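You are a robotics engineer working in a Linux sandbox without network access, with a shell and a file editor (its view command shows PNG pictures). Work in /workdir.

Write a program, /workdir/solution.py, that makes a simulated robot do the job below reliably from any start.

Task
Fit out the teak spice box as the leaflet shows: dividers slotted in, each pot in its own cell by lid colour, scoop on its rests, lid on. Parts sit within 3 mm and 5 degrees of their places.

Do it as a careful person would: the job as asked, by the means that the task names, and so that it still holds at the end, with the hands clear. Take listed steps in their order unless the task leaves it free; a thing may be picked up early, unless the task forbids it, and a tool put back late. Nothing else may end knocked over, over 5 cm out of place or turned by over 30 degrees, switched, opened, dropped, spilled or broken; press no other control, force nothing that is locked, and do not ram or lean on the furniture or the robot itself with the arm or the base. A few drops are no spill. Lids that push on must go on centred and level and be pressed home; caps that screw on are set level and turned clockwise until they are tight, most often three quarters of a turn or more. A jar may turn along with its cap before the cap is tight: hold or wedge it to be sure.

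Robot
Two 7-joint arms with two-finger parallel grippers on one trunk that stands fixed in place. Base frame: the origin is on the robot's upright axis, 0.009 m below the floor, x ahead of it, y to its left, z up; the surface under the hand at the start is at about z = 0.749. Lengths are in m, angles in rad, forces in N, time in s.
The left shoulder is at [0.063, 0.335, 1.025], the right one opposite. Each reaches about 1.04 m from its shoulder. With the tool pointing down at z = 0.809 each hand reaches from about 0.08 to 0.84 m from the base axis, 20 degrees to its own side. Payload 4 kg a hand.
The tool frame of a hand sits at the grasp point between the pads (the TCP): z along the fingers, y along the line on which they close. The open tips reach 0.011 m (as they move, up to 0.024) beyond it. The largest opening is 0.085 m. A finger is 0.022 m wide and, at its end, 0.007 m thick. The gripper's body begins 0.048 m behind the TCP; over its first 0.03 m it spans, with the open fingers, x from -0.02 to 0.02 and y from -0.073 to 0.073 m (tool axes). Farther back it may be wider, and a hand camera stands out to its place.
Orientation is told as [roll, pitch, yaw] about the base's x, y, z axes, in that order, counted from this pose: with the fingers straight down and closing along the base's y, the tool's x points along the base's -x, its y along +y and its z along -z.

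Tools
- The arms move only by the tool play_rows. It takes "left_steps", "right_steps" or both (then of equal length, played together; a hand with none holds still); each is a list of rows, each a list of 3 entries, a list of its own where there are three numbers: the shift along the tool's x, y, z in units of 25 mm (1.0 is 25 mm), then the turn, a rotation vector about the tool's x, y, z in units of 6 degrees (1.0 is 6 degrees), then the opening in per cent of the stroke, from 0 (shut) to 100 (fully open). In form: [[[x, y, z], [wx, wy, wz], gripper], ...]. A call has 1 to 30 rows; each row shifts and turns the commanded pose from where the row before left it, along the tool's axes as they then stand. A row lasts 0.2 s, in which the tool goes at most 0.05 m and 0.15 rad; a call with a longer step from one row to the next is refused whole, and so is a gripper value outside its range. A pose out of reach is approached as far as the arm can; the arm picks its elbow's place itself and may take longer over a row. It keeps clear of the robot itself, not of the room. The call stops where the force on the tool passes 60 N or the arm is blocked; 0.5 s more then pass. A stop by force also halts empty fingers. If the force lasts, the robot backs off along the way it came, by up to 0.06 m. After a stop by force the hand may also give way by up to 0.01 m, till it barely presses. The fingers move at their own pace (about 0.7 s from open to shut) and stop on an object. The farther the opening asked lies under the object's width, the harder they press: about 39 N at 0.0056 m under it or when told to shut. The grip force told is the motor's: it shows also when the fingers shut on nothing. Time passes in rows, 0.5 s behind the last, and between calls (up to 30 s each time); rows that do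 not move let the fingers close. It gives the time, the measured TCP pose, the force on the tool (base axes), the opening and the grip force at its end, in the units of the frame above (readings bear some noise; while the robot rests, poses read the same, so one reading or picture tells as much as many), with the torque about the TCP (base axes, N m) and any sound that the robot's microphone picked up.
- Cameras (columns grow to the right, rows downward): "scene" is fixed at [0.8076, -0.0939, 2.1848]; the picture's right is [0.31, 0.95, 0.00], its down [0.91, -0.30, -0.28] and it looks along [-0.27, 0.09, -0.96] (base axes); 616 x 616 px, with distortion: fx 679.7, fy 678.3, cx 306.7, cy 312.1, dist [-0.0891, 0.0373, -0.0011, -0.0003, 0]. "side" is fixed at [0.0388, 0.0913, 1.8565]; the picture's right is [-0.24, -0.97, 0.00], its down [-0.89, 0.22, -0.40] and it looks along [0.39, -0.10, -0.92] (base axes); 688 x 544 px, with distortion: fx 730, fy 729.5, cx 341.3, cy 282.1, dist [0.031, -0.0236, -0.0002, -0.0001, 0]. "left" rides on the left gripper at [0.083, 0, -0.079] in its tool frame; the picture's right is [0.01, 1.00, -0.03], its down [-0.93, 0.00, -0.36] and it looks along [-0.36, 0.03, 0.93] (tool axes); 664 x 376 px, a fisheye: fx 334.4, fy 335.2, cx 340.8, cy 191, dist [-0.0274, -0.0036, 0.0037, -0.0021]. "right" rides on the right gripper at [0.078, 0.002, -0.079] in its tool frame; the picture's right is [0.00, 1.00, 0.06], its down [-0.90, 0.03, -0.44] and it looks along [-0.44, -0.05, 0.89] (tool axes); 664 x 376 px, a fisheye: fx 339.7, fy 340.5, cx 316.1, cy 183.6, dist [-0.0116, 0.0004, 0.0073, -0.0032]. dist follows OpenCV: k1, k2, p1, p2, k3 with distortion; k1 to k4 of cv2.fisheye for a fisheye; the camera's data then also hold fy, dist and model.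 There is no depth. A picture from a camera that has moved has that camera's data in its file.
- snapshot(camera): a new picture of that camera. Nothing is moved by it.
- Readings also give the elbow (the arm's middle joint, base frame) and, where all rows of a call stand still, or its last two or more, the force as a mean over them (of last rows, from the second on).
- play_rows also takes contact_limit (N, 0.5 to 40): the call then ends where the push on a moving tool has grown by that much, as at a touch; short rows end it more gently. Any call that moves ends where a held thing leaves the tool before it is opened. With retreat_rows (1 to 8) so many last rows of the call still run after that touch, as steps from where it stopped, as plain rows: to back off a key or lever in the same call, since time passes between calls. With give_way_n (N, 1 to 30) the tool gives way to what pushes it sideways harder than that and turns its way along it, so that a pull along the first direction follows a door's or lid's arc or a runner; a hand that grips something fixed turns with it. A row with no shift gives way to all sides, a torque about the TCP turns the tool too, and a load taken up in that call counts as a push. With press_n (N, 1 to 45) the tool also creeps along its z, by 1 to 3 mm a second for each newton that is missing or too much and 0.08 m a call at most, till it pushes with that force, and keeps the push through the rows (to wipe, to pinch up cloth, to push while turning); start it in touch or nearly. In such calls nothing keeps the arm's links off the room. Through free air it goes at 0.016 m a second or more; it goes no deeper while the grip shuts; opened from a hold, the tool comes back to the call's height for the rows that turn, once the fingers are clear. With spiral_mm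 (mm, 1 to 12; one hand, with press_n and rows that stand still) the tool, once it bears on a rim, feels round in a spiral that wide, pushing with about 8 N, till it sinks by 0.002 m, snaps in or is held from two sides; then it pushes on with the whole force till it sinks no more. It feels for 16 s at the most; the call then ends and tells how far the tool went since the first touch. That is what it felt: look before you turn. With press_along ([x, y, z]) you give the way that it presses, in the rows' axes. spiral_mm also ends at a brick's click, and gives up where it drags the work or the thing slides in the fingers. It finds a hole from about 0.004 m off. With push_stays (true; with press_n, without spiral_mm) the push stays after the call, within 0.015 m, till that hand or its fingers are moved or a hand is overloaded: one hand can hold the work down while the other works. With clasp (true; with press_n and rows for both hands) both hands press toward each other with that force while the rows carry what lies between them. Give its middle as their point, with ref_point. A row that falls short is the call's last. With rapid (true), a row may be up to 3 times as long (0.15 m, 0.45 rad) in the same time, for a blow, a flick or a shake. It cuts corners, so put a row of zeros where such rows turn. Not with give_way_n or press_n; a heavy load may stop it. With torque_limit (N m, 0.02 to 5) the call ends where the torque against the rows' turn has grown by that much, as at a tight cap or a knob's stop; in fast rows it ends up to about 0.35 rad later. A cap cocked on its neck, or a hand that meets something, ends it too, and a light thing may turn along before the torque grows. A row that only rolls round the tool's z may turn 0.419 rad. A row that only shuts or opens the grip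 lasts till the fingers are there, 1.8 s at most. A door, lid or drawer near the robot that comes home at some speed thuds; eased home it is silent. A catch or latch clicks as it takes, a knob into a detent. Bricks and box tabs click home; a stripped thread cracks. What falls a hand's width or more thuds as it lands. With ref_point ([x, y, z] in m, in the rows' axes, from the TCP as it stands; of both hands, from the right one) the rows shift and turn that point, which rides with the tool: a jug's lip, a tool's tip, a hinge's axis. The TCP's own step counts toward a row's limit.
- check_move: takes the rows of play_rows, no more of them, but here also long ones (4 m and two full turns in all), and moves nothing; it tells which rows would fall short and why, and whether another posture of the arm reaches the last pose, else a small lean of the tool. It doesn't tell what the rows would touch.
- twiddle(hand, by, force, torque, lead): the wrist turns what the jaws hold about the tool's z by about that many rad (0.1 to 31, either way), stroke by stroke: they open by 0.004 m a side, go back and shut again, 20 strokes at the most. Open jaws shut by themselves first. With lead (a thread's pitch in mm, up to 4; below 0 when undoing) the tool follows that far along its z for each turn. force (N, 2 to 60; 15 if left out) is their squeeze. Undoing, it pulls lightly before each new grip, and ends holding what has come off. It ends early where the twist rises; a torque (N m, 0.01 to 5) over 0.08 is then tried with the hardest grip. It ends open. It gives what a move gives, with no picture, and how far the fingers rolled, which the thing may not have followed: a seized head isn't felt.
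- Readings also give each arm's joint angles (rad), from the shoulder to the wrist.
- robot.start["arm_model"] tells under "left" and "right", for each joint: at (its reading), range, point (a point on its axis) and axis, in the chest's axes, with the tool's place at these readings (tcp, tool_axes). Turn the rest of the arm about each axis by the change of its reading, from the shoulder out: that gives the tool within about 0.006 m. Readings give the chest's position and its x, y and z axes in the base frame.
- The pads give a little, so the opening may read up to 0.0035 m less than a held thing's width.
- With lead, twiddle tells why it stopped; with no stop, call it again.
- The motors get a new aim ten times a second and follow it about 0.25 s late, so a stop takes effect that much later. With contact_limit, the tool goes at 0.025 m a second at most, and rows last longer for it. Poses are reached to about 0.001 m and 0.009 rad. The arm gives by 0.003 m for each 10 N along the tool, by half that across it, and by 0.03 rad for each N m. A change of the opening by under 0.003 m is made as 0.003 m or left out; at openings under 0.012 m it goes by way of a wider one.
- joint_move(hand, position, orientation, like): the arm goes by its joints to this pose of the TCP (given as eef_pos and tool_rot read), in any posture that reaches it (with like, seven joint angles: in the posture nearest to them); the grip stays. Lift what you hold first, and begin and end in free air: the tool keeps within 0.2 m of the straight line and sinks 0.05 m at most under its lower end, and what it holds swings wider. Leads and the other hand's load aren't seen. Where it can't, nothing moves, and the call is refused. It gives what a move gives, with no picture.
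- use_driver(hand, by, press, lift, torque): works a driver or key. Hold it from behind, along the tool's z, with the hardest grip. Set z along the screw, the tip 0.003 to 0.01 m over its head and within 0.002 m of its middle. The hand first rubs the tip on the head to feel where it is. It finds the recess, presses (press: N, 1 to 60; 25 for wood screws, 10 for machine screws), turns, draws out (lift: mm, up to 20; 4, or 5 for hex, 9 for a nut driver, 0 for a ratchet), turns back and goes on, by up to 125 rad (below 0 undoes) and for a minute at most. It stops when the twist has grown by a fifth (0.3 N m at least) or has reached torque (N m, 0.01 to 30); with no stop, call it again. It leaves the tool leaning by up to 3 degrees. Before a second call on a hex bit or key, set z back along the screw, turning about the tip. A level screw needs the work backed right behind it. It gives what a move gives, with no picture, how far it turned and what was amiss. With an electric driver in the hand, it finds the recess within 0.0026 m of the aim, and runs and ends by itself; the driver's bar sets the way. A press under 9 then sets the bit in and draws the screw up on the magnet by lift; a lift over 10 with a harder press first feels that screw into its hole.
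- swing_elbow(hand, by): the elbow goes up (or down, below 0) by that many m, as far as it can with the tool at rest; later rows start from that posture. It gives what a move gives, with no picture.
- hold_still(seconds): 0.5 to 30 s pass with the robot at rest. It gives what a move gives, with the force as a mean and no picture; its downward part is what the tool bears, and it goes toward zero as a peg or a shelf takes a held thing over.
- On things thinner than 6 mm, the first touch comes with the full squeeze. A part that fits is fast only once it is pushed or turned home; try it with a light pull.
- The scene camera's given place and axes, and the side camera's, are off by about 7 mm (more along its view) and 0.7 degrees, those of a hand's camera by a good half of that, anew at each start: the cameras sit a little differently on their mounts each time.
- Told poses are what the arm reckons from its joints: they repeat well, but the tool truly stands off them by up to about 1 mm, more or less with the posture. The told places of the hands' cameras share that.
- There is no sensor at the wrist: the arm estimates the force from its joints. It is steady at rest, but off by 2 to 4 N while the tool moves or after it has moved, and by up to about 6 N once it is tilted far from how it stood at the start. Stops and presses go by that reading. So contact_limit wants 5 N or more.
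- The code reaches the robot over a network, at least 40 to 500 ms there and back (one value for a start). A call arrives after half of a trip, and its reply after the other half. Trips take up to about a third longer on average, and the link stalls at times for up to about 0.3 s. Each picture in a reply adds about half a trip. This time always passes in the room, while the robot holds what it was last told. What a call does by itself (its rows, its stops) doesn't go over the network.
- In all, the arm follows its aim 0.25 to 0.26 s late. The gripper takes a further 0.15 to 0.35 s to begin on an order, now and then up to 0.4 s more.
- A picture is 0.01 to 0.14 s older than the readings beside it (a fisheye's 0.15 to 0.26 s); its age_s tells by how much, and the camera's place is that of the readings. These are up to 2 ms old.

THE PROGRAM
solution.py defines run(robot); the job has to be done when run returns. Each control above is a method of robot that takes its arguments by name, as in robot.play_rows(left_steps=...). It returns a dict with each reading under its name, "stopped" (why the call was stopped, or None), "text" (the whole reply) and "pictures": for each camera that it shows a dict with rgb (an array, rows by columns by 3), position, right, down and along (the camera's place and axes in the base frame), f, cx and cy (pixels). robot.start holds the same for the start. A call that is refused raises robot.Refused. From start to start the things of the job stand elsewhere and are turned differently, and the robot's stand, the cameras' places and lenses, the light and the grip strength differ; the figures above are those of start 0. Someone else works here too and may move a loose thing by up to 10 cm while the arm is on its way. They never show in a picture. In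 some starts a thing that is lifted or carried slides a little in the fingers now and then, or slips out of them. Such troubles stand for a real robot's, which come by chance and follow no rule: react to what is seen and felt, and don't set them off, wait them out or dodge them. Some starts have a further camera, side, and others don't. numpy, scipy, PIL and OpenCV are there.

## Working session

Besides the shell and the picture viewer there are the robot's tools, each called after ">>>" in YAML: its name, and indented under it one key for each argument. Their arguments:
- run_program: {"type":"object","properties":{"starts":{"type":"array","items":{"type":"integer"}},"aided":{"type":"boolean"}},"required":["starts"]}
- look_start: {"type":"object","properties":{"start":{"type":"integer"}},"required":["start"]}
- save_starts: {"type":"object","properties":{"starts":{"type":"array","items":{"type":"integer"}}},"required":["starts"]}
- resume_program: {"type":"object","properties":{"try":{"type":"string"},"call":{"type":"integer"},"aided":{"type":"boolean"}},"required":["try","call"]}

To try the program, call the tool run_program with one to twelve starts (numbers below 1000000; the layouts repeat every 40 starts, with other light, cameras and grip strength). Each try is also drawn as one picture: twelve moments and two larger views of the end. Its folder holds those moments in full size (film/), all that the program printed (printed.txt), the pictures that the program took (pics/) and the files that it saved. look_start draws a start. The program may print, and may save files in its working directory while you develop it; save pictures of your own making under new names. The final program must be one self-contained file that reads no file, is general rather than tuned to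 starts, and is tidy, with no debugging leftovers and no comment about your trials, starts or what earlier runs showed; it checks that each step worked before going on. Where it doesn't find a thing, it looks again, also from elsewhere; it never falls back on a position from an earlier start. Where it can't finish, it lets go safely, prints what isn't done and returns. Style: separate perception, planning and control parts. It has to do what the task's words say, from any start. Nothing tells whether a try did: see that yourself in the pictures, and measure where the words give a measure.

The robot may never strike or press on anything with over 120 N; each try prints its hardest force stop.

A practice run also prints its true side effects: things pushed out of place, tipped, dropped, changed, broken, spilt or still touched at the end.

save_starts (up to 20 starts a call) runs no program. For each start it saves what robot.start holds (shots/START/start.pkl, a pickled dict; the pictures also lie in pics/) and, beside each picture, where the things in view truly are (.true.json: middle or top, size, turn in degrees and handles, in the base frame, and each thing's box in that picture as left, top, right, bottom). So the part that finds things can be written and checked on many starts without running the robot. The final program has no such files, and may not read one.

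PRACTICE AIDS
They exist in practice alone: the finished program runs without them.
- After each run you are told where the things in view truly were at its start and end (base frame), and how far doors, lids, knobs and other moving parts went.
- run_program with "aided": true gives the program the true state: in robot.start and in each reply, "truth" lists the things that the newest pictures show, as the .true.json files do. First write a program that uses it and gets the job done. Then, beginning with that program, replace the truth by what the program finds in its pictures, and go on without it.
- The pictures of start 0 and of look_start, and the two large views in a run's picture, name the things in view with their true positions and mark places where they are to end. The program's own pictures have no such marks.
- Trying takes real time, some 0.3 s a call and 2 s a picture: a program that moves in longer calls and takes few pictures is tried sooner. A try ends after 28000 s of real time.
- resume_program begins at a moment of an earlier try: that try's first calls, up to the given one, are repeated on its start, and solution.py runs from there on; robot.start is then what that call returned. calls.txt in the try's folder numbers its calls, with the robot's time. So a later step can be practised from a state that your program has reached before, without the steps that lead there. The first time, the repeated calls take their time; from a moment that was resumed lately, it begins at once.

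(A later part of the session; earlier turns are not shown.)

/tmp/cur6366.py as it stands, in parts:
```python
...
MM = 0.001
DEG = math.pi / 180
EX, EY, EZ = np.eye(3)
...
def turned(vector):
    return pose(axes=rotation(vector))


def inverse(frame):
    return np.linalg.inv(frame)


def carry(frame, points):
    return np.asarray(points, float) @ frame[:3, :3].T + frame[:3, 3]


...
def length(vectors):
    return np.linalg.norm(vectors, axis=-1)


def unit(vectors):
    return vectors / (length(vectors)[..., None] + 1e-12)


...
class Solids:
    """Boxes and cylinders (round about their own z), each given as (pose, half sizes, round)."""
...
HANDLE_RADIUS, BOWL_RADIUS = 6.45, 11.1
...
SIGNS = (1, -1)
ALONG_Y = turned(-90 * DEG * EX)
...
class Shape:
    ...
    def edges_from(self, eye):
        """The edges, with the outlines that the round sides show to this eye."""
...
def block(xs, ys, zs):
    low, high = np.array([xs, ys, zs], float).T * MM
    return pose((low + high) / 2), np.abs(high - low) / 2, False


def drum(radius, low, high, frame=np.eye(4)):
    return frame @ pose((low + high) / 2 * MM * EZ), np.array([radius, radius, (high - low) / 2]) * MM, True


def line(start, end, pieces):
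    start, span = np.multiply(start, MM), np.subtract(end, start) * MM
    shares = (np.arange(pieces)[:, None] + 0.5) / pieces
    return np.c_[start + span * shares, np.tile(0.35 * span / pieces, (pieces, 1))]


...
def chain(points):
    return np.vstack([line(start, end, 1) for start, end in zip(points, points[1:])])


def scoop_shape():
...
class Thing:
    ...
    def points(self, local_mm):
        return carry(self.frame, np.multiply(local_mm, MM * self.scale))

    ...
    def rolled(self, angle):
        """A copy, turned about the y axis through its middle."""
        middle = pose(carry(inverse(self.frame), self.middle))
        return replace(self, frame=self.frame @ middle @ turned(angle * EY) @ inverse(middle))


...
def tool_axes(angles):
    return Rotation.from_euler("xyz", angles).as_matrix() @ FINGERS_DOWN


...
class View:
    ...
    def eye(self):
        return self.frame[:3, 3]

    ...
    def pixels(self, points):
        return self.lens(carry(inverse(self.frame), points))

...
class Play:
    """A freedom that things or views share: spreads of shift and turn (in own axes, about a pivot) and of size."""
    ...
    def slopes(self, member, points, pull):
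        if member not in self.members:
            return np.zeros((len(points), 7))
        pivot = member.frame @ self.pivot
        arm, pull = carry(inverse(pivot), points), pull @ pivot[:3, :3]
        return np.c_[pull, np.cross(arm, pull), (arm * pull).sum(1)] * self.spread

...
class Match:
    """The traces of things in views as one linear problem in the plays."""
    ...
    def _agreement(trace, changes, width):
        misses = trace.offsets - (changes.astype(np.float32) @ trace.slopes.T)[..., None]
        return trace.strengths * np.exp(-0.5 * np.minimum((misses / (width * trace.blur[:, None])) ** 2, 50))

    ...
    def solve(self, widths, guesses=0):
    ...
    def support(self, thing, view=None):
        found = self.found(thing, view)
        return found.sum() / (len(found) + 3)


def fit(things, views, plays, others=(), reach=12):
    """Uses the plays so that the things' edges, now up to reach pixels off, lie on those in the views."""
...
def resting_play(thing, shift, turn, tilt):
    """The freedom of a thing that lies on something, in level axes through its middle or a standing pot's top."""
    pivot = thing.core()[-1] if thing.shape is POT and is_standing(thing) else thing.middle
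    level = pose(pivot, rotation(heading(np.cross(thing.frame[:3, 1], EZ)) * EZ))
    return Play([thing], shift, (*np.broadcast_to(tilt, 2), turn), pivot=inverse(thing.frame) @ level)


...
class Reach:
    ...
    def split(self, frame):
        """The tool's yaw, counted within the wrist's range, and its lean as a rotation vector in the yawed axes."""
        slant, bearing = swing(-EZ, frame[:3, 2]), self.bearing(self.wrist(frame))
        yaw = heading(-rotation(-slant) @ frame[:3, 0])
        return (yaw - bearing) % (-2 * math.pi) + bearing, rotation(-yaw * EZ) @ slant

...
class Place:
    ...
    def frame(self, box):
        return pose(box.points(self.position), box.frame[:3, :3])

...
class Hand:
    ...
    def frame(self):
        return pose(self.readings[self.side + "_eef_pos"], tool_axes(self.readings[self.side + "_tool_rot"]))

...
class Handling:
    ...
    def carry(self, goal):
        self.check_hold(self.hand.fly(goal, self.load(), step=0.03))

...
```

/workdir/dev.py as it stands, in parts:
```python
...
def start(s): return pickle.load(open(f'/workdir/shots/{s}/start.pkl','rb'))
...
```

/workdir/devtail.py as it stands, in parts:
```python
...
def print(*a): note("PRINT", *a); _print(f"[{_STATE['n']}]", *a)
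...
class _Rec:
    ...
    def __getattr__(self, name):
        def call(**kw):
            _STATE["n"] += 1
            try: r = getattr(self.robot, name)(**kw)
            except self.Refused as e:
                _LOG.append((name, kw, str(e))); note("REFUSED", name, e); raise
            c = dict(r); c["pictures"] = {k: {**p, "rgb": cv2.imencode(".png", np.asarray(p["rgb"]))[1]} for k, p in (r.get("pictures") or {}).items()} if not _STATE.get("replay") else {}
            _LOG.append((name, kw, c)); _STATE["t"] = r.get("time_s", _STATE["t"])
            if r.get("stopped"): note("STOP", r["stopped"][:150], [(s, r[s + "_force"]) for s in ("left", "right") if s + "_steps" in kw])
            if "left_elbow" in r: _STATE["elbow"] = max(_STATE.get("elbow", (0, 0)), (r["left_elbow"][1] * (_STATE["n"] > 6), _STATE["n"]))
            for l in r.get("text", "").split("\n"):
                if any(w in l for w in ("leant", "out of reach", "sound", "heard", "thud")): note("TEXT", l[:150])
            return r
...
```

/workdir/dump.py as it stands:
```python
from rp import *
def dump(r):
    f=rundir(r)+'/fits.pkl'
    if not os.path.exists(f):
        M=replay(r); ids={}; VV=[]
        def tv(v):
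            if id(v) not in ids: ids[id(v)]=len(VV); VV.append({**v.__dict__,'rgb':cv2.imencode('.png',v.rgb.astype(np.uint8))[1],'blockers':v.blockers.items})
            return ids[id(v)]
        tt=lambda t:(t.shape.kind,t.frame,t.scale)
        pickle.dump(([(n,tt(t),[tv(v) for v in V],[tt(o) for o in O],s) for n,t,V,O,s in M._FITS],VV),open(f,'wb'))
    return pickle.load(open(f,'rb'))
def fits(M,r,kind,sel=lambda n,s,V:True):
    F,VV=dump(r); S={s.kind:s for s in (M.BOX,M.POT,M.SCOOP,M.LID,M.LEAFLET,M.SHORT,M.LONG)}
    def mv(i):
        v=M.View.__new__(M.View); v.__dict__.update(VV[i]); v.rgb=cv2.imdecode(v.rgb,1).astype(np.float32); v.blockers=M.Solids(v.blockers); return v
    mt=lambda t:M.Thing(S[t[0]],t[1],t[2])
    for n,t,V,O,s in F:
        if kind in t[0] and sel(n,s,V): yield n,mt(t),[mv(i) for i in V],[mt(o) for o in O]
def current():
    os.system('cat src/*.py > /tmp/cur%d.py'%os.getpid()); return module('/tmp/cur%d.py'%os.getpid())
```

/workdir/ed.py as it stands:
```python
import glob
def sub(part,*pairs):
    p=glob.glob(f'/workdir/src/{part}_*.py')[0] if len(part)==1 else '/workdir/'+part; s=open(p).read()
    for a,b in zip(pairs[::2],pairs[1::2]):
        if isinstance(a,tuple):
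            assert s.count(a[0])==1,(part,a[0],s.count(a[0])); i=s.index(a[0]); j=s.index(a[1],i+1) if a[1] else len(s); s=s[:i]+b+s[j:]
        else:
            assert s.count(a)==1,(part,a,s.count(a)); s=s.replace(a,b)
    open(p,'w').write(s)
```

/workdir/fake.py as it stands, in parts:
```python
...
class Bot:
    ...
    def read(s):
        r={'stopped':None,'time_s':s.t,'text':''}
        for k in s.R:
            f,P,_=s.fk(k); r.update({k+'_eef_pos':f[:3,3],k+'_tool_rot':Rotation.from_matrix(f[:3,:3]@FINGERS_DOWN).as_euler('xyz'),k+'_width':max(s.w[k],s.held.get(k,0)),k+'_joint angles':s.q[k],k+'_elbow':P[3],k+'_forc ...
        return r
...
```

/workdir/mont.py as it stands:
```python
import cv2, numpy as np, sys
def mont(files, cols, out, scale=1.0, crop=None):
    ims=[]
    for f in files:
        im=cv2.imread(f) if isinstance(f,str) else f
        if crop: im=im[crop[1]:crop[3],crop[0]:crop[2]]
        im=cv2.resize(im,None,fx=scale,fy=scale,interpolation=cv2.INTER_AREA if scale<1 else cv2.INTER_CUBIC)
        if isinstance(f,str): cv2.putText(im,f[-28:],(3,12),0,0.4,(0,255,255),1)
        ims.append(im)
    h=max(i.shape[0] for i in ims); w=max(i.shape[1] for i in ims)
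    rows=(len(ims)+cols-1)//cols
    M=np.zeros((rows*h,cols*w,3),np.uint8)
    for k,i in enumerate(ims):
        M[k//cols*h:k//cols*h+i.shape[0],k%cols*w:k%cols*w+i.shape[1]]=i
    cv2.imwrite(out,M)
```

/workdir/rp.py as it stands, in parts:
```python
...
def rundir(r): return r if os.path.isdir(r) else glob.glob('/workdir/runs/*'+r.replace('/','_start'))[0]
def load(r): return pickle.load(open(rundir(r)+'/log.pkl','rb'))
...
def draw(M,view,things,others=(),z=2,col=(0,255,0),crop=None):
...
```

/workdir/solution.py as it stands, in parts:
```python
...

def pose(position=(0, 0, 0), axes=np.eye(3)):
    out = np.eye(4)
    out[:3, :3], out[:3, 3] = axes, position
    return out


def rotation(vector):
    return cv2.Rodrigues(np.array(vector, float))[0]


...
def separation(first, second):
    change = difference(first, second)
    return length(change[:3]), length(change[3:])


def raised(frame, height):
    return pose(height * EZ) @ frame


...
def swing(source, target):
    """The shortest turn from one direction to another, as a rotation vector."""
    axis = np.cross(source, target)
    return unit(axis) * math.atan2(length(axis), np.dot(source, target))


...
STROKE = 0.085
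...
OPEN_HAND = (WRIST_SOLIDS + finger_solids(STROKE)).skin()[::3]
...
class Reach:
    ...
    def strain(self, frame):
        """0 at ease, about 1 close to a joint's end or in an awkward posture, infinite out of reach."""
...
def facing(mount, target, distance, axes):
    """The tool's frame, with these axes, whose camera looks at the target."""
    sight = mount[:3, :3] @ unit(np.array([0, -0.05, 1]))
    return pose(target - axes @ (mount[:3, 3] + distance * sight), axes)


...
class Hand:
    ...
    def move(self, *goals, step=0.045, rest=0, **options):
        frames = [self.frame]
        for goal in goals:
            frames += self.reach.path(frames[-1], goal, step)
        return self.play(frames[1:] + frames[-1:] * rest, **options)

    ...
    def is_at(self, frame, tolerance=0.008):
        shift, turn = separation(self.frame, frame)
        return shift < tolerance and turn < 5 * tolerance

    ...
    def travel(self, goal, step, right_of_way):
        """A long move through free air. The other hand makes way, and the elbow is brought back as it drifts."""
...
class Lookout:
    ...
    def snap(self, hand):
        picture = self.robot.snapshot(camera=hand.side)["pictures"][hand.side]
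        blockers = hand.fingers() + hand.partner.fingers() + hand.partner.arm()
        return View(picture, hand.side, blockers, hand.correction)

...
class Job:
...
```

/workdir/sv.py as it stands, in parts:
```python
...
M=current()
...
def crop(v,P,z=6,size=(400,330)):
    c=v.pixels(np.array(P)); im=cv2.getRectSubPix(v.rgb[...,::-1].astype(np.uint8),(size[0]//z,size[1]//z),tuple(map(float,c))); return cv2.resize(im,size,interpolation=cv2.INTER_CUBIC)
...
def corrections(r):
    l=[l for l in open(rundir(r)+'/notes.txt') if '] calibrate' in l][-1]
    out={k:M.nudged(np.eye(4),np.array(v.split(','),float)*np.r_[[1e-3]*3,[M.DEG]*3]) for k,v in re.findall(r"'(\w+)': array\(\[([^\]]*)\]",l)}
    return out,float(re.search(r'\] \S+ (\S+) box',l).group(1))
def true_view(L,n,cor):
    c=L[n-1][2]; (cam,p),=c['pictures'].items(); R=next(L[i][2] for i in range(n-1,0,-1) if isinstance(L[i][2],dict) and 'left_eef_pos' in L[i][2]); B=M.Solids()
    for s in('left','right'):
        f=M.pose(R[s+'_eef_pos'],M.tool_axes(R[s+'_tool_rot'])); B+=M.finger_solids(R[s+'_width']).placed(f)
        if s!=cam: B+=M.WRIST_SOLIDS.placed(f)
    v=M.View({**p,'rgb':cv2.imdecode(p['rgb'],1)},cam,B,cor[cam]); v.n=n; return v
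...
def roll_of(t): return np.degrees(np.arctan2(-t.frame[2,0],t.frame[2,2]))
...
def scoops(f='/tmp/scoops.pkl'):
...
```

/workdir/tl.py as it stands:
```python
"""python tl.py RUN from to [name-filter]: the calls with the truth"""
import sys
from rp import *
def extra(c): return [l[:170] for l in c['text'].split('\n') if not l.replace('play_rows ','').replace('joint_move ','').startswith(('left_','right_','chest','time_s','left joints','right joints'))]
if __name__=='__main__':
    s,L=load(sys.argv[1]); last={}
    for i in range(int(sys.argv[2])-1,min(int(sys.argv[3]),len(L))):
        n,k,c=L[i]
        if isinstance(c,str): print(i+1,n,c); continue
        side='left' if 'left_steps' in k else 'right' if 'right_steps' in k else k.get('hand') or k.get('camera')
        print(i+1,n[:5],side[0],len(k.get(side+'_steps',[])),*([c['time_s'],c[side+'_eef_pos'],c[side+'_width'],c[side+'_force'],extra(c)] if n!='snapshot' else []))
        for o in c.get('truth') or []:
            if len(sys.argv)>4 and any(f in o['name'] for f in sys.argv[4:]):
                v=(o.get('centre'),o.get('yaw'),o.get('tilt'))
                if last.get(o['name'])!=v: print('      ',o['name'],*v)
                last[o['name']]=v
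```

View /workdir/v/a.png

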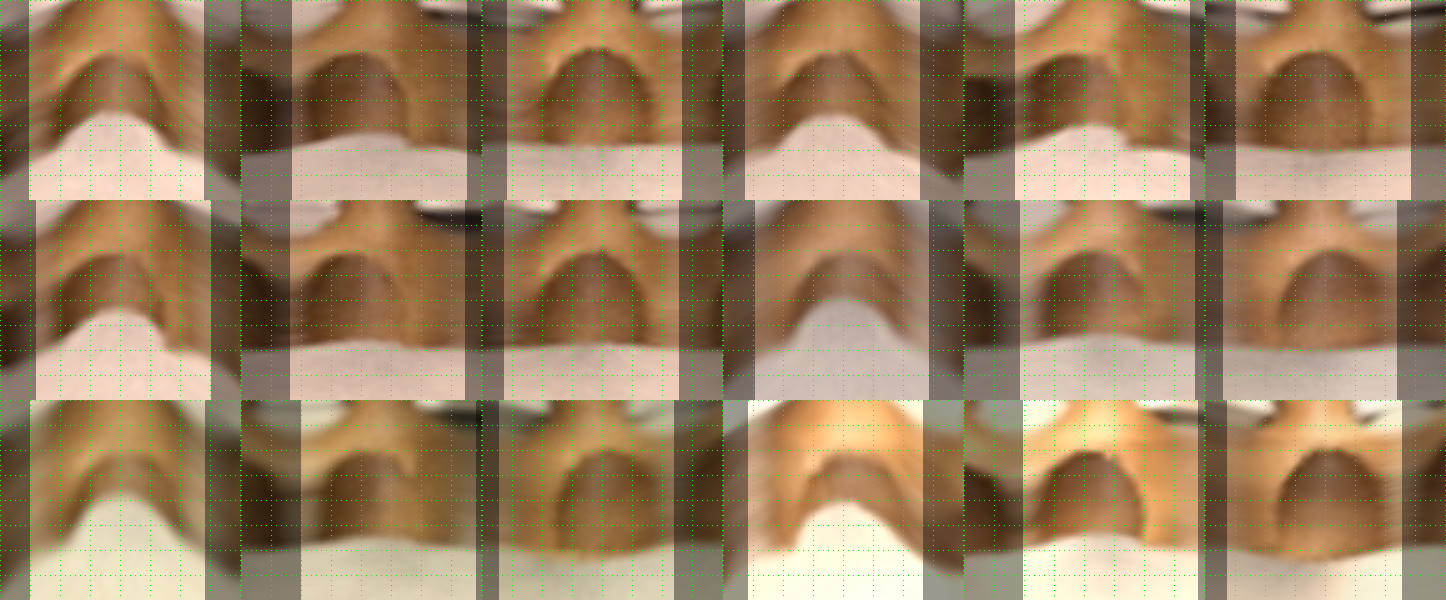

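```bash
cd /workdir && cat > q.py <<'EOF'
from sv import *
import math
from scipy.optimize import minimize
from scipy.ndimage import map_coordinates,gaussian_filter
g=M.__dict__; globals().update({k:g[k] for k in 'chain line drum block Shape Solids ALONG_Y SIGNS EY EZ EX DEG MM turned'.split()})
def shape(lip=-65,apex=-45.5,wide=54,power=.8,rm=10.6,rl=10.6,R=11.1,H=6.45,butt=64.4,s0=-38.7,s1=-43.2):
    def round_(radius,angles,y): return chain(np.c_[radius*np.sin(angles*DEG),y+0*angles,radius*np.cos(angles*DEG)])
    u=np.linspace(-1,1,13)*1.5
    edges=[round_(rl,np.linspace(wide,360-wide,11),lip),round_(rm,wide*np.sin(u),lip+(apex-lip)*np.cos(u)**power),round_(3.7,np.linspace(0,360,9),butt)]
    solids=[drum(H,-45,61,ALONG_Y),drum(R-.3,-45.2,-44.2,ALONG_Y)]
    for a in (76,111,145,180,-145,-111,-76):
        f,h,_=block((-3.5,3.5),(lip+.3,-45),(9.6,10.6)); solids.append((turned(a*DEG*EY)@f,h,False))
    barrels=[(ALONG_Y,H,-36,60,12),(ALONG_Y,R,-62,-46,3)]
    return Shape('scoop',Solids(solids),np.vstack(edges),line((0,-65,0),(0,65,0),9),barrels)
D=[x for x in scoops() if len(x[2])==3]
P=dict(lip=-65,apex=-45.5,wide=54,power=.8,rm=10.6,rl=10.6,R=11.1,H=6.45,butt=64.4)
step=dict(lip=.1,apex=.1,wide=.5,power=.02,rm=.1,rl=.1,R=.1,H=.1)
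T=[t.rolled(-roll_of(t)*DEG) for r,t,V in D]
for it in range(6):
    S=shape(**P); A=[];b=[]; alt=[shape(**{**P,k:P[k]+d}) for k,d in step.items()]; H=np.eye(len(step))*.002; G=np.zeros(len(step)); sup=[]
    for t,(r,_,V) in zip(T,D):
        t.shape=S; m=M.fit([t],V,[M.resting_play(t,2,2,(3,6))],reach=10 if it==0 else 3); m=M.Match([t],V,[M.resting_play(t,2,2,(3,6))],(),3); sup.append(m.support(t)); J=[];e=[];W=[]
        for tr in m.traces:
            v=tr.view; eye=M.carry(M.inverse(t.frame),v.eye)/t.scale; E=S.edges_from(eye)*t.scale; pts=M.carry(t.frame,E[:,:3]); idx=[np.argmin(M.length(pts-p)) for p in tr.points]
            c=v.pixels(tr.points); n=M.unit(v.pixels(tr.points+tr.extents)-c)[:,::-1]*[1,-1]
            Js=np.array([((v.pixels(M.carry(t.frame,(a.edges_from(eye)*t.scale)[idx,:3]))-c)*n).sum(1) for a in alt]).T
            ag=m._agreement(tr,m.change,1.2); J.append(np.c_[Js,tr.slopes[:,:6]]); e.append(tr.offsets[np.arange(len(c)),ag.argmax(1)]); W.append(ag.max(1))
        J,e,W=np.vstack(J),np.concatenate(e),np.concatenate(W); Hh=(J.T*W)@J+1e-6*np.eye(J.shape[1]); gg=(J.T*W)@e; k=len(step); X=Hh[:k,k:]@np.linalg.inv(Hh[k:,k:]); H+=Hh[:k,:k]-X@Hh[k:,:k]; G+=gg[:k]-X@gg[k:]
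    d=np.linalg.solve(H,G)
    for (k,s),x in zip(step.items(),d): P[k]+=s*x
    print({k:round(float(v),2) for k,v in P.items()},np.mean(sup).round(3))
for t,(r,_,V),s in zip(T,D,sup): print(r,round(roll_of(t),1),np.degrees(t.frame[2,1]).round(2),round(s,2),(t.middle*1e3).round(1))
ims=[]
for i in(0,3,5):
    t,V=T[i],D[i][2]
    for v in V:
        im=draw(M,v,[t],z=6); c=v.pixels(t.points((0,-50,0)))*6; ims.append(cv2.getRectSubPix(im,(300,260),tuple(map(float,c)))); c=v.pixels(t.points((0,60,0)))*6; ims[-1]=np.hstack([ims[-1],cv2.getRectSubPix(im,(170,260),tuple(map(float,c)))])
mont(ims,3,'v/a.png')
EOF
python q.py
```

```text
{'lip': -64.88, 'apex': -45.32, 'wide': 52.58, 'power': 0.65, 'rm': 11.24, 'rl': 10.72, 'R': 11.12, 'H': 6.48, 'butt': 64.4} 0.693
{'lip': -64.83, 'apex': -45.24, 'wide': 55.15, 'power': 0.75, 'rm': 11.37, 'rl': 10.83, 'R': 11.13, 'H': 6.5, 'butt': 64.4} 0.721
{'lip': -64.82, 'apex': -45.21, 'wide': 57.08, 'power': 0.82, 'rm': 11.37, 'rl': 10.89, 'R': 11.13, 'H': 6.5, 'butt': 64.4} 0.725
{'lip': -64.81, 'apex': -45.19, 'wide': 57.64, 'power': 0.84, 'rm': 11.38, 'rl': 10.89, 'R': 11.13, 'H': 6.5, 'butt': 64.4} 0.724
{'lip': -64.81, 'apex': -45.2, 'wide': 57.56, 'power': 0.83, 'rm': 11.37, 'rl': 10.86, 'R': 11.13, 'H': 6.5, 'butt': 64.4} 0.724
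{'lip': -64.81, 'apex': -45.21, 'wide': 57.55, 'power': 0.83, 'rm': 11.36, 'rl': 10.85, 'R': 11.13, 'H': 6.5, 'butt': 64.4} 0.724
017/14 -7.3 -0.09 0.74 [368.4 386.5 771.3]
017/14 -10.4 0.42 0.75 [368.4 386.7 771.3]
017/14 -11.0 0.18 0.77 [368.5 386.5 771.3]
017/21 6.9 -0.1 0.66 [375.8 208.5 772.7]
017/6 6.2 0.47 0.69 [456.1 311.8 761.6]
017/7 5.6 0.32 0.69 [459.5 305.6 766.5]
017/39 -8.2 0.19 0.74 [483.8 214.7 768.5]
017/39 -11.1 0.26 0.72 [484.1 214.6 768.4]
017/13 -12.2 -2.47 0.75 [390.9 314.3 749.9]
```

View /workdir/v/a.png

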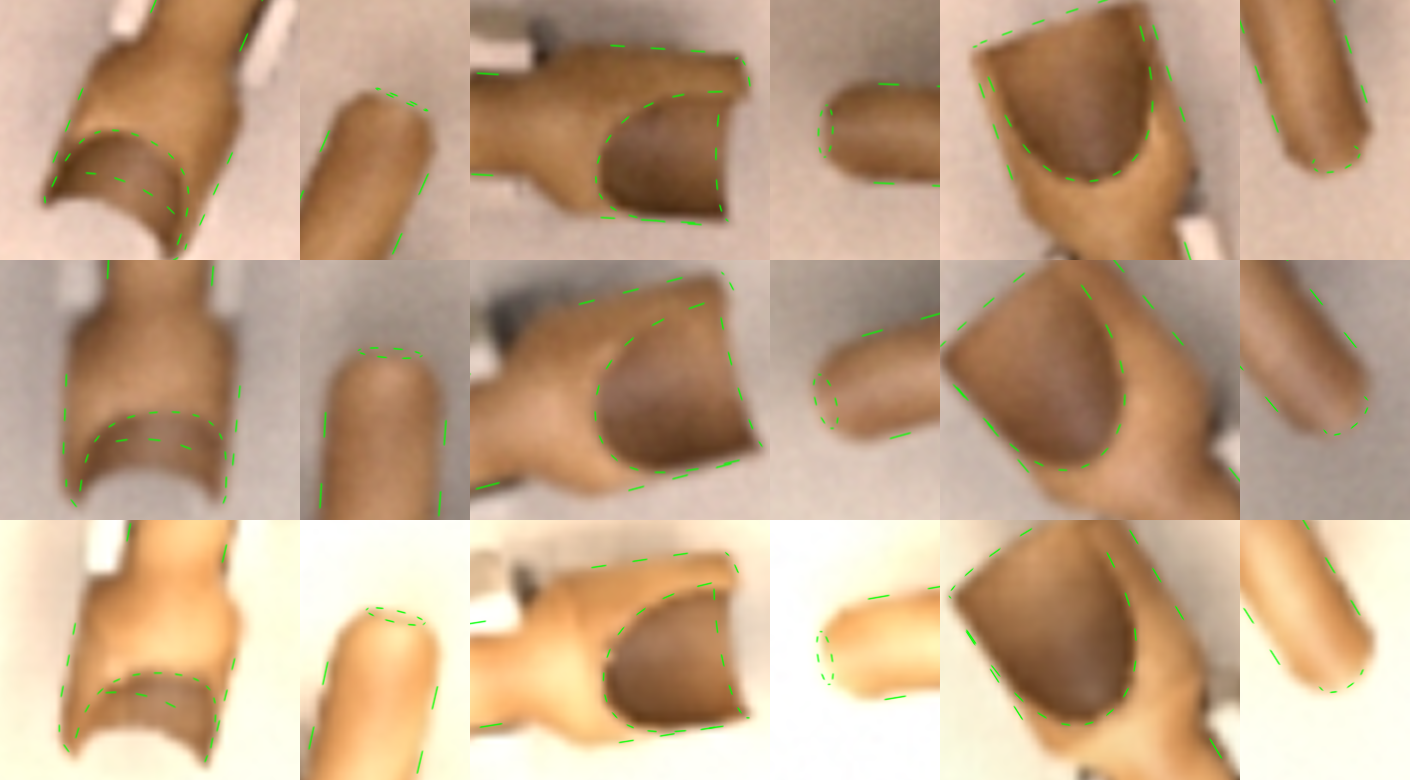

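```bash
cd /workdir && python tl.py 017/14 528 535 | cut -c1-150; grep "] calibrate" runs/017_start14/notes.txt | cut -c1-420; cat > exp_tail.py <<'EOF'
def _run(robot):
    job = Job(robot) if "right" in robot.start["pictures"] and "left" in robot.start["pictures"] else None
    print(list(robot.start), list(robot.start["pictures"]))
EOF
python - <<'EOF'
from rp import *
s,L=load('017/14'); print(list(L[531][2]))
import pprint
st={k:v for k,v in s.items() if k not in('pictures','truth','text')}; st['pictures']={c:{k:(np.array(v).tolist() if not isinstance(v,str) else v) for k,v in s['pictures'][c].items() if k in('position','right','down','along')} for c in('left','right')}
open('exp_tail.py','w').write('_S0 = '+repr(st)+'''
def _run(robot):
    now = robot.start; robot.start = _S0; job = Job(robot); L, R = job.hands["left"], job.hands["right"]
    L.readings.update({k: v for k, v in now.items() if k != "pictures"}); L.opening = 0.004
    for h in (L, R): h.level = 0.85
    L.move(raised(L.frame, 0.08), step=0.02)
    goal = pose((0.47, 0.13, 1.06), L.frame[:3, :3]); L.move(goal, step=0.02, rest=2)
    x = L.frame[:3, 0] * np.sign(-L.frame[1, 0]); target = carry(L.frame, 0.0208 * EZ) + 0.052 * x
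    for az, el in ((0, 60), (0, 35), (0, 15), (0, 0), (0, -20), (35, -15), (35, 10), (65, 0), (-35, 10), (-60, 30), (-60, 0)):
        sight = rotation(az * DEG * EZ) @ rotation(el * DEG * unit(np.cross(EZ, -x))) @ -x
        best = None
        for roll in range(0, 360, 30):
            axes = rotation(roll * DEG * sight) @ rotation(swing(R.mount[:3, 2], sight)); f = facing(R.mount, target, 0.155, axes)
            c = R.reach.strain(f) + 0.5 * separation(f, R.frame)[1] + 10 * (carry(f, OPEN_HAND)[:, 2].min() < 0.87)
            if best is None or c < best[0]: best = (c, f)
        if best[0] < 8:
            R.opening = STROKE; R.travel(best[1], 0.03, False); job.lookout.snap(R); print(az, el, round(best[0], 1), R.is_at(best[1]), L.width)
    job.lookout.snap(L)
''')
EOF
cat src/*.py devtail.py exp_tail.py > solution.py; python -m py_compile solution.py
```

```text
528 play_ l 13 1319.3 [0.3663, 0.3862, 0.7929] 0.0359 [-1.9, 0.0, 2.0] []
529 play_ l 2 1321.4 [0.3667, 0.3863, 0.793] 0.0117 [-2.4, -0.5, 2.3] []
530 play_ l 8 1323.6 [0.3666, 0.387, 0.8055] 0.0117 [-1.3, 0.9, -0.7] []
531 play_ l 4 1325.0 [0.3663, 0.3864, 0.8624] 0.0117 [-0.6, -0.1, 3.0] []
532 play_ l 17 1329.0 [0.3915, 0.0573, 0.8625] 0.0117 [-1.1, 0.4, -0.9] []
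533 snaps r 0
534 snaps l 0
535 play_ l 5 1331.1 [0.3901, 0.0585, 0.8334] 0.0117 [-2.7, 0.6, 2.1] []
[28 73s] calibrate [477.58  77.42 749.86] 12.91 0.9215 box sup 0.72 0.68/157 0.75/180 0.73/173 0.73/147 0.73/169 0.74/148 0.74/160 0.68/171 0.66/134 0.69/173 0.71/139 0.70/173 {'left': array([ 2.08,  2.06,  0.9 , -0.52,  0.39, -0.13]), 'right': array([-2.76, -6.58,  4.54,  0.25,  0.31,  0.32])}
['stopped', 'text', 'time_s', 'left_eef_pos', 'left_tool_rot', 'left_force', 'left_mean force', 'left_moment', 'left_width', 'left_grasp_force', 'left_joint angles', 'left_elbow', 'right_eef_pos', 'right_tool_rot', 'right_force', 'right_mean force', 'right_moment', 'right_width', 'right_grasp_force', 'right_joint angles', 'right_elbow', "left joints allow a turn about the tool's z of", 'chest position', 'chest axes', 'truth', 'pictures']
```

>>> resume_program:
  try: "017_start14"
  call: 532
  aided: true

```text
start 14: the program ran to its end; ended at 1390 s after 25 calls; force stops 0; side effects: spice scoop on the floor; picture: runs/018_start14/film.png
truly, at the start (base frame, m): teak spice box middle [0.477, 0.078, 0.77], turned -77.0 degrees; short divider middle [0.309, -0.253, 0.771], turned 93.0 degrees; short divider middle [0.343, -0.251, 0.771], turned 93.0 degrees; short divider middle [0.367, -0.253, 0.771], turned 93.0 degrees; long divider middle [0.291, 0.377, 0.771], turned 98.0 degrees; long divider middle [0.343, 0.365, 0.771], turned 98.0 degrees; turmeric pot middle [0.423, 0.427, 0.786], turned 30.0 degrees; pepper pot middle [0.569, 0.572, 0.784], turned 17.0 degrees; chilli pot middle [0.582, 0.469, 0.786], turned -37.0 degrees; salt pot middle [0.427, 0.361, 0.786], turned -164.0 degrees; cardamom pot middle [0.443, 0.283, 0.786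], turned -166.0 degrees; urad dal pot middle [0.595, 0.374, 0.786], turned -43.0 degrees; cloves pot middle [0.491, 0.428, 0.786], turned 94.0 degrees; toor dal pot middle [0.517, 0.293, 0.786], turned -33.0 degrees; cumin pot middle [0.492, 0.51, 0.786], turned -73.0 degrees; hing pot middle [0.579, 0.314, 0.786], turned -40.0 degrees
truly, at the end (base frame, m): teak spice box middle [0.477, 0.078, 0.77], turned -77.0 degrees; short divider middle [0.504, 0.026, 0.773], turned 13.0 degrees; short divider middle [0.492, 0.081, 0.773], turned 13.0 degrees; short divider middle [0.479, 0.136, 0.773], turned 13.0 degrees; long divider middle [0.464, 0.075, 0.773], turned 103.0 degrees; long divider middle [0.52, 0.087, 0.773], turned 103.0 degrees; turmeric pot middle [0.529, 0.176, 0.788], turned 13.0 degrees; pepper pot middle [0.542, 0.121, 0.788], turned -74.0 degrees; chilli pot middle [0.554, 0.067, 0.788], turned -65.0 degrees; salt pot middle [0.567, 0.011, 0.788], turned 163.0 degrees; cardamom pot middle [0.473, 0.165, 0.788], turned -165.0 degrees; urad dal pot middle [0.485, 0.109, 0.788], turned -90.0 degrees; cloves pot middle [0.5, 0.053, 0.788], turned 67.0 degrees; toor dal pot middle [0.512, -0.002, 0.788], turned -49.0 degrees; cumin pot middle [0.417, 0.152, 0.788], turned -105.0 degrees; hing pot middle [0.431, 0.096, 0.788], turned -57.0 degrees
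[4] 0 60 0.3 True 0.0117
[6] 0 35 0.2 True 0.0117
[8] 0 15 0.2 True 0.0117
[10] 0 0 0.1 True 0.0117
[12] 0 -20 0.2 True 0.0117
[14] 35 -15 0.4 False 0.0035
[16] 35 10 0.3 True 0.0035
[18] -35 10 0.8 True 0.0035
[22] -60 30 1.0 True 0.0031
[24] -60 0 0.3 True 0.0035
[25] real 63 cpu 0 elbow (0.1411, 21)
```

```bash
cd /workdir && cat runs/018_start14/notes.txt | grep -v PRINT | cut -c1-250; cat > q.py <<'EOF'
from sv import *
s,L=load('018/14'); cor,scale=corrections('017/14'); ims=[]
for n in (4,6,8,10,12):
    v=true_view(L,n,cor); ims.append(crop(v,M.carry(v.frame,[0,-.008,.155]),4,(520,440)))
mont(ims,3,'v/a.png')
EOF
python q.py
```

```text
[13 1352s] STOP stopped in row 4 (left hand): the held thing left the tool; the commanded pose is now the measured one [('right', [-1.4, 0.8, -0.6])]
[13 1352s] TEXT heard: thud
[15 1356s] TEXT heard: thud
```

View /workdir/v/a.png

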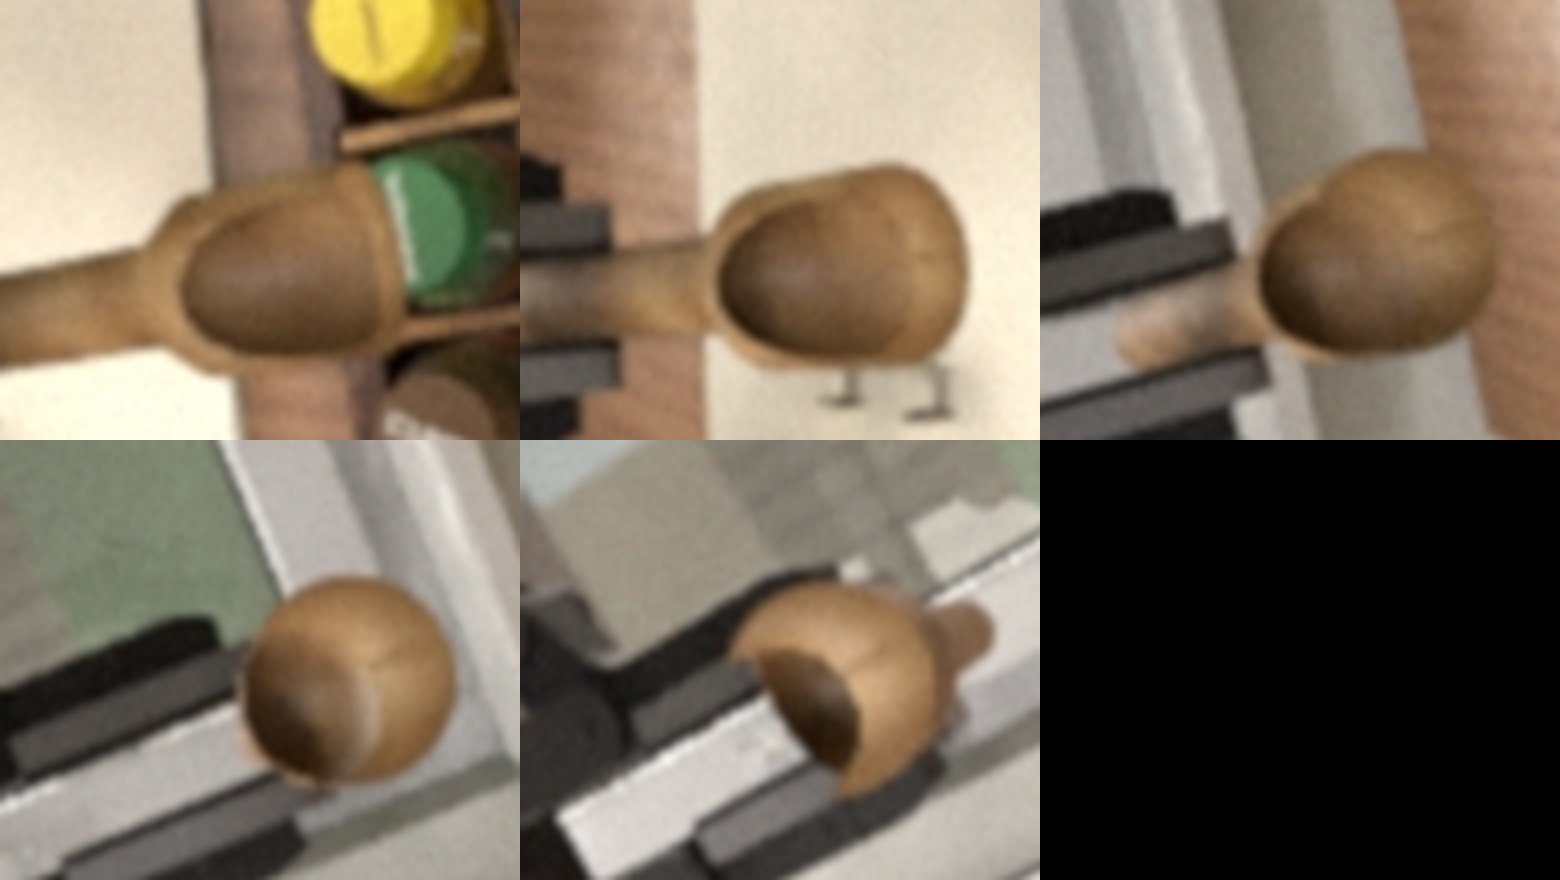

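```bash
cd /workdir && cat > q.py <<'EOF'
from sv import *
import math
g=M.__dict__; globals().update({k:g[k] for k in 'chain line drum block Shape Solids ALONG_Y SIGNS EY EZ EX DEG MM turned'.split()})
def shape(lip=-65,apex=-45.5,wide=54,power=.8,rm=10.6,rl=10.6,R=11.1,H=6.45,butt=64.4,dip=.5,flat=.8):
    def round_(radius,angles,y): return chain(np.c_[radius*np.sin(angles*DEG),y+0*angles,radius*np.cos(angles*DEG)])
    u=np.linspace(-1,1,13)*1.5; w=np.linspace(-1,1,9); cx,cz=R*math.sin(wide*DEG),R*math.cos(wide*DEG)
    edges=[round_(rl,np.linspace(wide,360-wide,11),lip),round_(rm,wide*np.sin(u),lip+(apex-lip)*np.cos(u)**power),round_(3.7,np.linspace(0,360,9),butt),
           chain(np.c_[cx*w,lip+0*w,dip+(cz-dip)*(flat*w**2+(1-flat)*w**6)])]
    solids=[drum(H,-45,61,ALONG_Y),drum(R-.3,-45.2,-44.2,ALONG_Y),block((-7.7,7.7),(lip+.3,-45),(-7.7,0)),block((-3.5,3.5),(lip+.3,-45),(-10.4,0))]
    solids+=[block((s*7,s*10.5),(lip+.3,-45),(-3.5,3.5)) for s in SIGNS]
    barrels=[(ALONG_Y,H,-36,60,12),(ALONG_Y,R,-64,-45,3)]
    return Shape('scoop',Solids(solids),np.vstack(edges),line((0,-65,0),(0,65,0),9),barrels)
D=[x for x in scoops() if len(x[2])==3]
s,L=load('018/14'); cor,scale=corrections('017/14'); V=[true_view(L,n,cor) for n in (4,6,8,10,12)]; R_=L[2][2]; f=M.pose(R_['left_eef_pos'],M.tool_axes(R_['left_tool_rot']))
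x=f[:3,0]*np.sign(f[1,0]); D.append(('018',M.Thing(M.SCOOP,M.pose(M.carry(f,.0215*EZ),np.c_[np.cross(x,-f[:3,2]),x,-f[:3,2]]),scale),V))
P=dict(lip=-65,apex=-45.3,wide=57,power=.8,rm=11.1,rl=11.,R=11.1,H=6.5,butt=64.4,dip=.5,flat=.8)
step=dict(lip=.1,apex=.1,wide=.5,power=.02,rm=.1,rl=.1,R=.1,H=.1,dip=.1,flat=.02)
T=[t.rolled(-roll_of(t)*DEG) for r,t,V in D]
for it in range(6):
    S=shape(**P); A=[];b=[]; alt=[shape(**{**P,k:P[k]+d}) for k,d in step.items()]; H=np.eye(len(step))*.002; G=np.zeros(len(step)); sup=[]
    for t,(r,_,V) in zip(T,D):
        t.shape=S; m=M.fit([t],V,[M.resting_play(t,2,2,(3,6))],reach=10 if it<2 else 3); m=M.Match([t],V,[M.resting_play(t,2,2,(3,6))],(),3); sup.append(m.support(t)); J=[];e=[];W=[]
        for tr in m.traces:
            v=tr.view; eye=M.carry(M.inverse(t.frame),v.eye)/t.scale; E=S.edges_from(eye)*t.scale; pts=M.carry(t.frame,E[:,:3]); idx=[np.argmin(M.length(pts-p)) for p in tr.points]
            c=v.pixels(tr.points); n=M.unit(v.pixels(tr.points+tr.extents)-c)[:,::-1]*[1,-1]
            Js=np.array([((v.pixels(M.carry(t.frame,(a.edges_from(eye)*t.scale)[idx,:3]))-c)*n).sum(1) for a in alt]).T
            ag=m._agreement(tr,m.change,1.2); J.append(np.c_[Js,tr.slopes[:,:6]]); e.append(tr.offsets[np.arange(len(c)),ag.argmax(1)]); W.append(ag.max(1))
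        J,e,W=np.vstack(J),np.concatenate(e),np.concatenate(W); Hh=(J.T*W)@J+1e-6*np.eye(J.shape[1]); gg=(J.T*W)@e; k=len(step); X=Hh[:k,k:]@np.linalg.inv(Hh[k:,k:]); H+=Hh[:k,:k]-X@Hh[k:,:k]; G+=gg[:k]-X@gg[k:]
    d=np.linalg.solve(H,G)
    for (k,s),x in zip(step.items(),d): P[k]+=s*x
print({k:round(float(v),2) for k,v in P.items()},np.mean(sup).round(3))
for t,(r,_,V),s in zip(T,D,sup):
    single=[]
    for v in V:
        c=replace(t); M.fit([c],[v],[M.resting_play(c,.3,.2,(.2,6))],reach=3); single.append(round(float(roll_of(c)),1))
    print(r,round(roll_of(t),1),np.degrees(t.frame[2,1]).round(2),round(s,2),(t.middle*1e3).round(1),single)
ims=[]
for i in(0,3,9):
    t,V=T[i],D[i][2]; z=6 if i<9 else 4
    for v in V[::1 if i<9 else 2]:
        im=draw(M,v,[t],z=z); c=v.pixels(t.points((0,-53,0)))*z; ims.append(cv2.getRectSubPix(im,(340,290),tuple(map(float,c))))
mont(ims,3,'v/a.png')
EOF
python q.py
```

```text
{'lip': -64.63, 'apex': -45.26, 'wide': 55.46, 'power': 0.75, 'rm': 11.42, 'rl': 11.38, 'R': 11.15, 'H': 6.49, 'butt': 64.4, 'dip': -2.0, 'flat': 0.58} 0.746
017/14 -7.2 0.01 0.78 [368.4 386.6 771.4] [-7.7, -7.1, -6.3]
017/14 -10.2 0.3 0.8 [368.4 386.7 771.3] [-10.0, -9.6, -11.3]
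017/14 -10.7 0.23 0.8 [368.5 386.5 771.2] [-9.8, -11.3, -10.7]
017/21 6.6 0.16 0.68 [375.8 208.5 772.6] [5.9, 6.2, 6.7]
017/6 6.5 0.5 0.71 [456.1 311.9 761.6] [5.4, 6.8, 7.2]
017/7 5.4 0.33 0.71 [459.5 305.6 766.4] [6.7, 4.6, 7.3]
017/39 -8.1 0.36 0.77 [483.8 214.7 768.4] [-8.0, -7.9, -8.3]
017/39 -10.4 0.46 0.75 [484.1 214.6 768.3] [-10.5, -9.6, -11.1]
017/13 -12.1 -2.2 0.77 [390.9 314.2 749.8] [-12.5, -11.2, -11.0]
018 -9.4 3.9 0.69 [ 470.3  130.8 1035.7] [-8.1, -10.0, -10.4, -9.9, -9.4]
```

View /workdir/v/a.png

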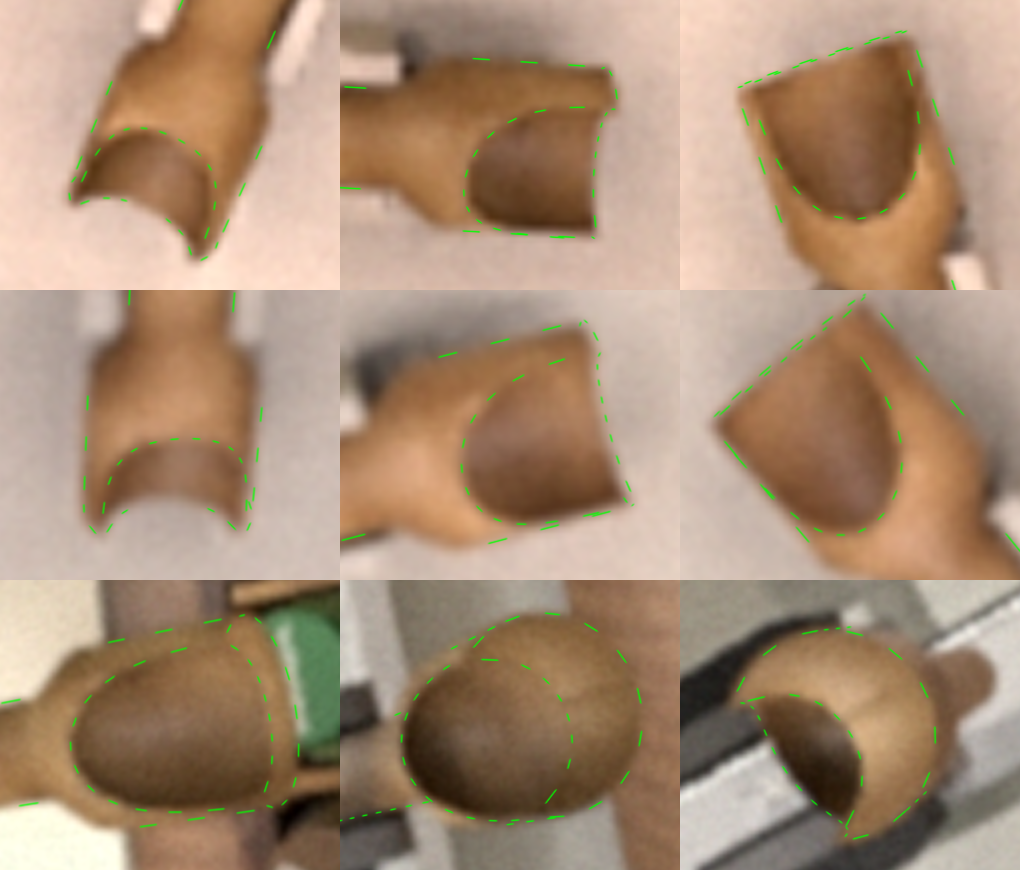

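```bash
cd /workdir && cat > q.py <<'EOF'
from ed import sub
sub('b',('def scoop_shape():','def lid_shape'),'''def scoop_shape():
    """A round handle, and a round head with a hollow that opens at its top and its end."""
    def around(radius, angles, y):
        return chain(np.c_[radius * np.sin(angles * DEG), y + 0 * angles, radius * np.cos(angles * DEG)])

    lip, corner, span = -64.7, 55.5, np.linspace(-1, 1, 9)
    sweep = np.linspace(-1.5, 1.5, 13)
    edges = [around(11.3, np.linspace(corner, 360 - corner, 11), lip), around(3.7, np.linspace(0, 360, 7), 64.4),
             around(11.4, corner * np.sin(sweep), lip + 19.4 * np.cos(sweep) ** 0.75),
             chain(np.c_[9.2 * span, lip + 0 * span, 4.8 * span ** 2 + 3.5 * span ** 6 - 2])]
    solids = [drum(HANDLE_RADIUS, -45, 63, ALONG_Y), drum(10.8, -45.2, -43.2, ALONG_Y),
              block((-7.7, 7.7), (-64.5, -45), (-7.7, -2)), block((-3.5, 3.5), (-64.5, -45), (-10.5, -2))]
    solids += [block((sign * 8.5, sign * 10.5), (-64.5, -45), (-3.5, 3.5)) for sign in SIGNS]
    barrels = [(ALONG_Y, HANDLE_RADIUS, -36, 60, 12), (ALONG_Y, BOWL_RADIUS, -58, -44, 3)]
    return Shape("scoop", Solids(solids), np.vstack(edges), line((0, -65, 0), (0, 65, 0), 9), barrels)


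''','HANDLE_RADIUS, BOWL_RADIUS = 6.45, 11.1','HANDLE_RADIUS, BOWL_RADIUS = 6.5, 11.15')
EOF
python q.py; cat > sr.py <<'EOF'
"""scoop roll in hand and after release"""
from sv import *
np.set_printoptions(precision=1,suppress=True)
ims=[]
for r in sys.argv[1:]:
    s,L=load(r); cor,scale=corrections(r); N=open(rundir(r)+'/notes.txt').read()
    m=re.findall(r'\[(\d+) \S+\s+RESULT scoop \[',N)
    if not m: continue
    ns=[i for i in range(int(m[-1]),0,-1) if L[i-1][0]=='snapshot'][:6][::-1]; out=[]
    for k in (0,2,4):
        V=[true_view(L,n,cor) for n in ns[k:k+2]]; R_=L[ns[k]-2][2]
        if k<4:
            side=min(('left','right'),key=lambda s:R_[s+'_width']); f=M.pose(R_[side+'_eef_pos'],M.tool_axes(R_[side+'_tool_rot']))
            x=M.unit(np.cross(f[:3,1],M.EZ)); x*=np.sign(x[1]); t=M.Thing(M.SCOOP,M.pose(M.carry(f,.021*M.EZ),np.c_[np.cross(x,M.EZ),x,M.EZ]),scale)
        else: t.frame=M.raised(t.frame,-.003)
        for _ in range(2): mt=M.fit([t],V,[M.resting_play(t,(1.5,5,1.5),1,(2,6)),M.Play([V[0]],.7,.1)],reach=16)
        out.append(f'{roll_of(t):5.1f} ({mt.support(t):.2f}) {t.middle*1e3} p{np.degrees(t.frame[2,1]):.1f}')
    v=min(V,key=lambda v:M.length(v.eye-t.middle)); ims.append(crop(v,t.points((0,-35,0)),4,(400,300)))
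    print(r,*out,sep=' | ')
mont(ims,4,'v/a.png')
EOF
python sr.py 017/6 017/7 017/13 017/14 017/21 017/39 $(ls -d runs/012_start* | sed 's/runs.012_start/012\//')
```

```text
017/6 |   8.1 (0.69) [494.2  28.9 796.4] p1.8 |   8.1 (0.67) [494.5  29.  779.4] p1.3 |  13.4 (0.69) [494.7  29.4 776.3] p-0.8
017/7 |  -0.8 (0.73) [479.2  11.2 802.6] p0.1 |  -2.3 (0.70) [479.4  10.7 786.1] p0.1 | -11.4 (0.68) [479.5  11.1 783.1] p-0.2
017/13 |   0.3 (0.76) [440.9  80.6 789.5] p0.9 |   0.0 (0.71) [441.1  79.5 772.3] p0.2 |   8.9 (0.73) [441.1  79.6 770.1] p-0.4
017/14 |  12.5 (0.64) [390.7  57.9 809.7] p3.8 |   0.6 (0.64) [391.1  56.7 791.8] p0.4 |   1.7 (0.63) [390.6  57.  789.6] p-1.3
017/21 |   0.4 (0.69) [ 359.1 -122.5  812.8] p0.8 |  -2.0 (0.68) [ 358.9 -122.4  794.2] p1.4 |  -2.8 (0.69) [ 359.4 -122.8  792. ] p0.1
017/39 | -10.7 (0.65) [ 485.8 -116.5  807.3] p1.5 | -10.9 (0.62) [ 485.3 -117.   789.1] p0.9 | -11.3 (0.65) [ 485.5 -117.4  786.4] p-0.3
012/10 |  -7.6 (0.77) [542.1 -27.4 803.6] p1.1 |  -8.6 (0.75) [542.6 -28.9 786.4] p0.1 | -11.5 (0.74) [542.6 -28.7 783.5] p-0.6
012/11 |   7.9 (0.68) [449.8 -69.2 794.9] p1.4 |   8.6 (0.69) [449.6 -70.3 777.6] p1.6 |  11.0 (0.70) [449.2 -70.3 774.9] p0.3
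012/12 |   6.9 (0.77) [501.1 -72.7 790.1] p2.1 |   8.0 (0.71) [501.2 -73.7 773.8] p1.7 |  11.9 (0.74) [501.1 -73.9 770.5] p-0.3
012/19 |  -6.7 (0.74) [397.6 -52.9 792.1] p1.4 |  -6.7 (0.68) [397.6 -54.4 774.8] p1.7 | -10.0 (0.66) [397.1 -54.2 771.1] p-0.6
012/37 |   5.5 (0.65) [366.5  25.  797.9] p3.0 | -14.2 (0.67) [366.9  26.  778.9] p-0.3 | -10.0 (0.66) [366.4  24.8 778.2] p-0.5
```

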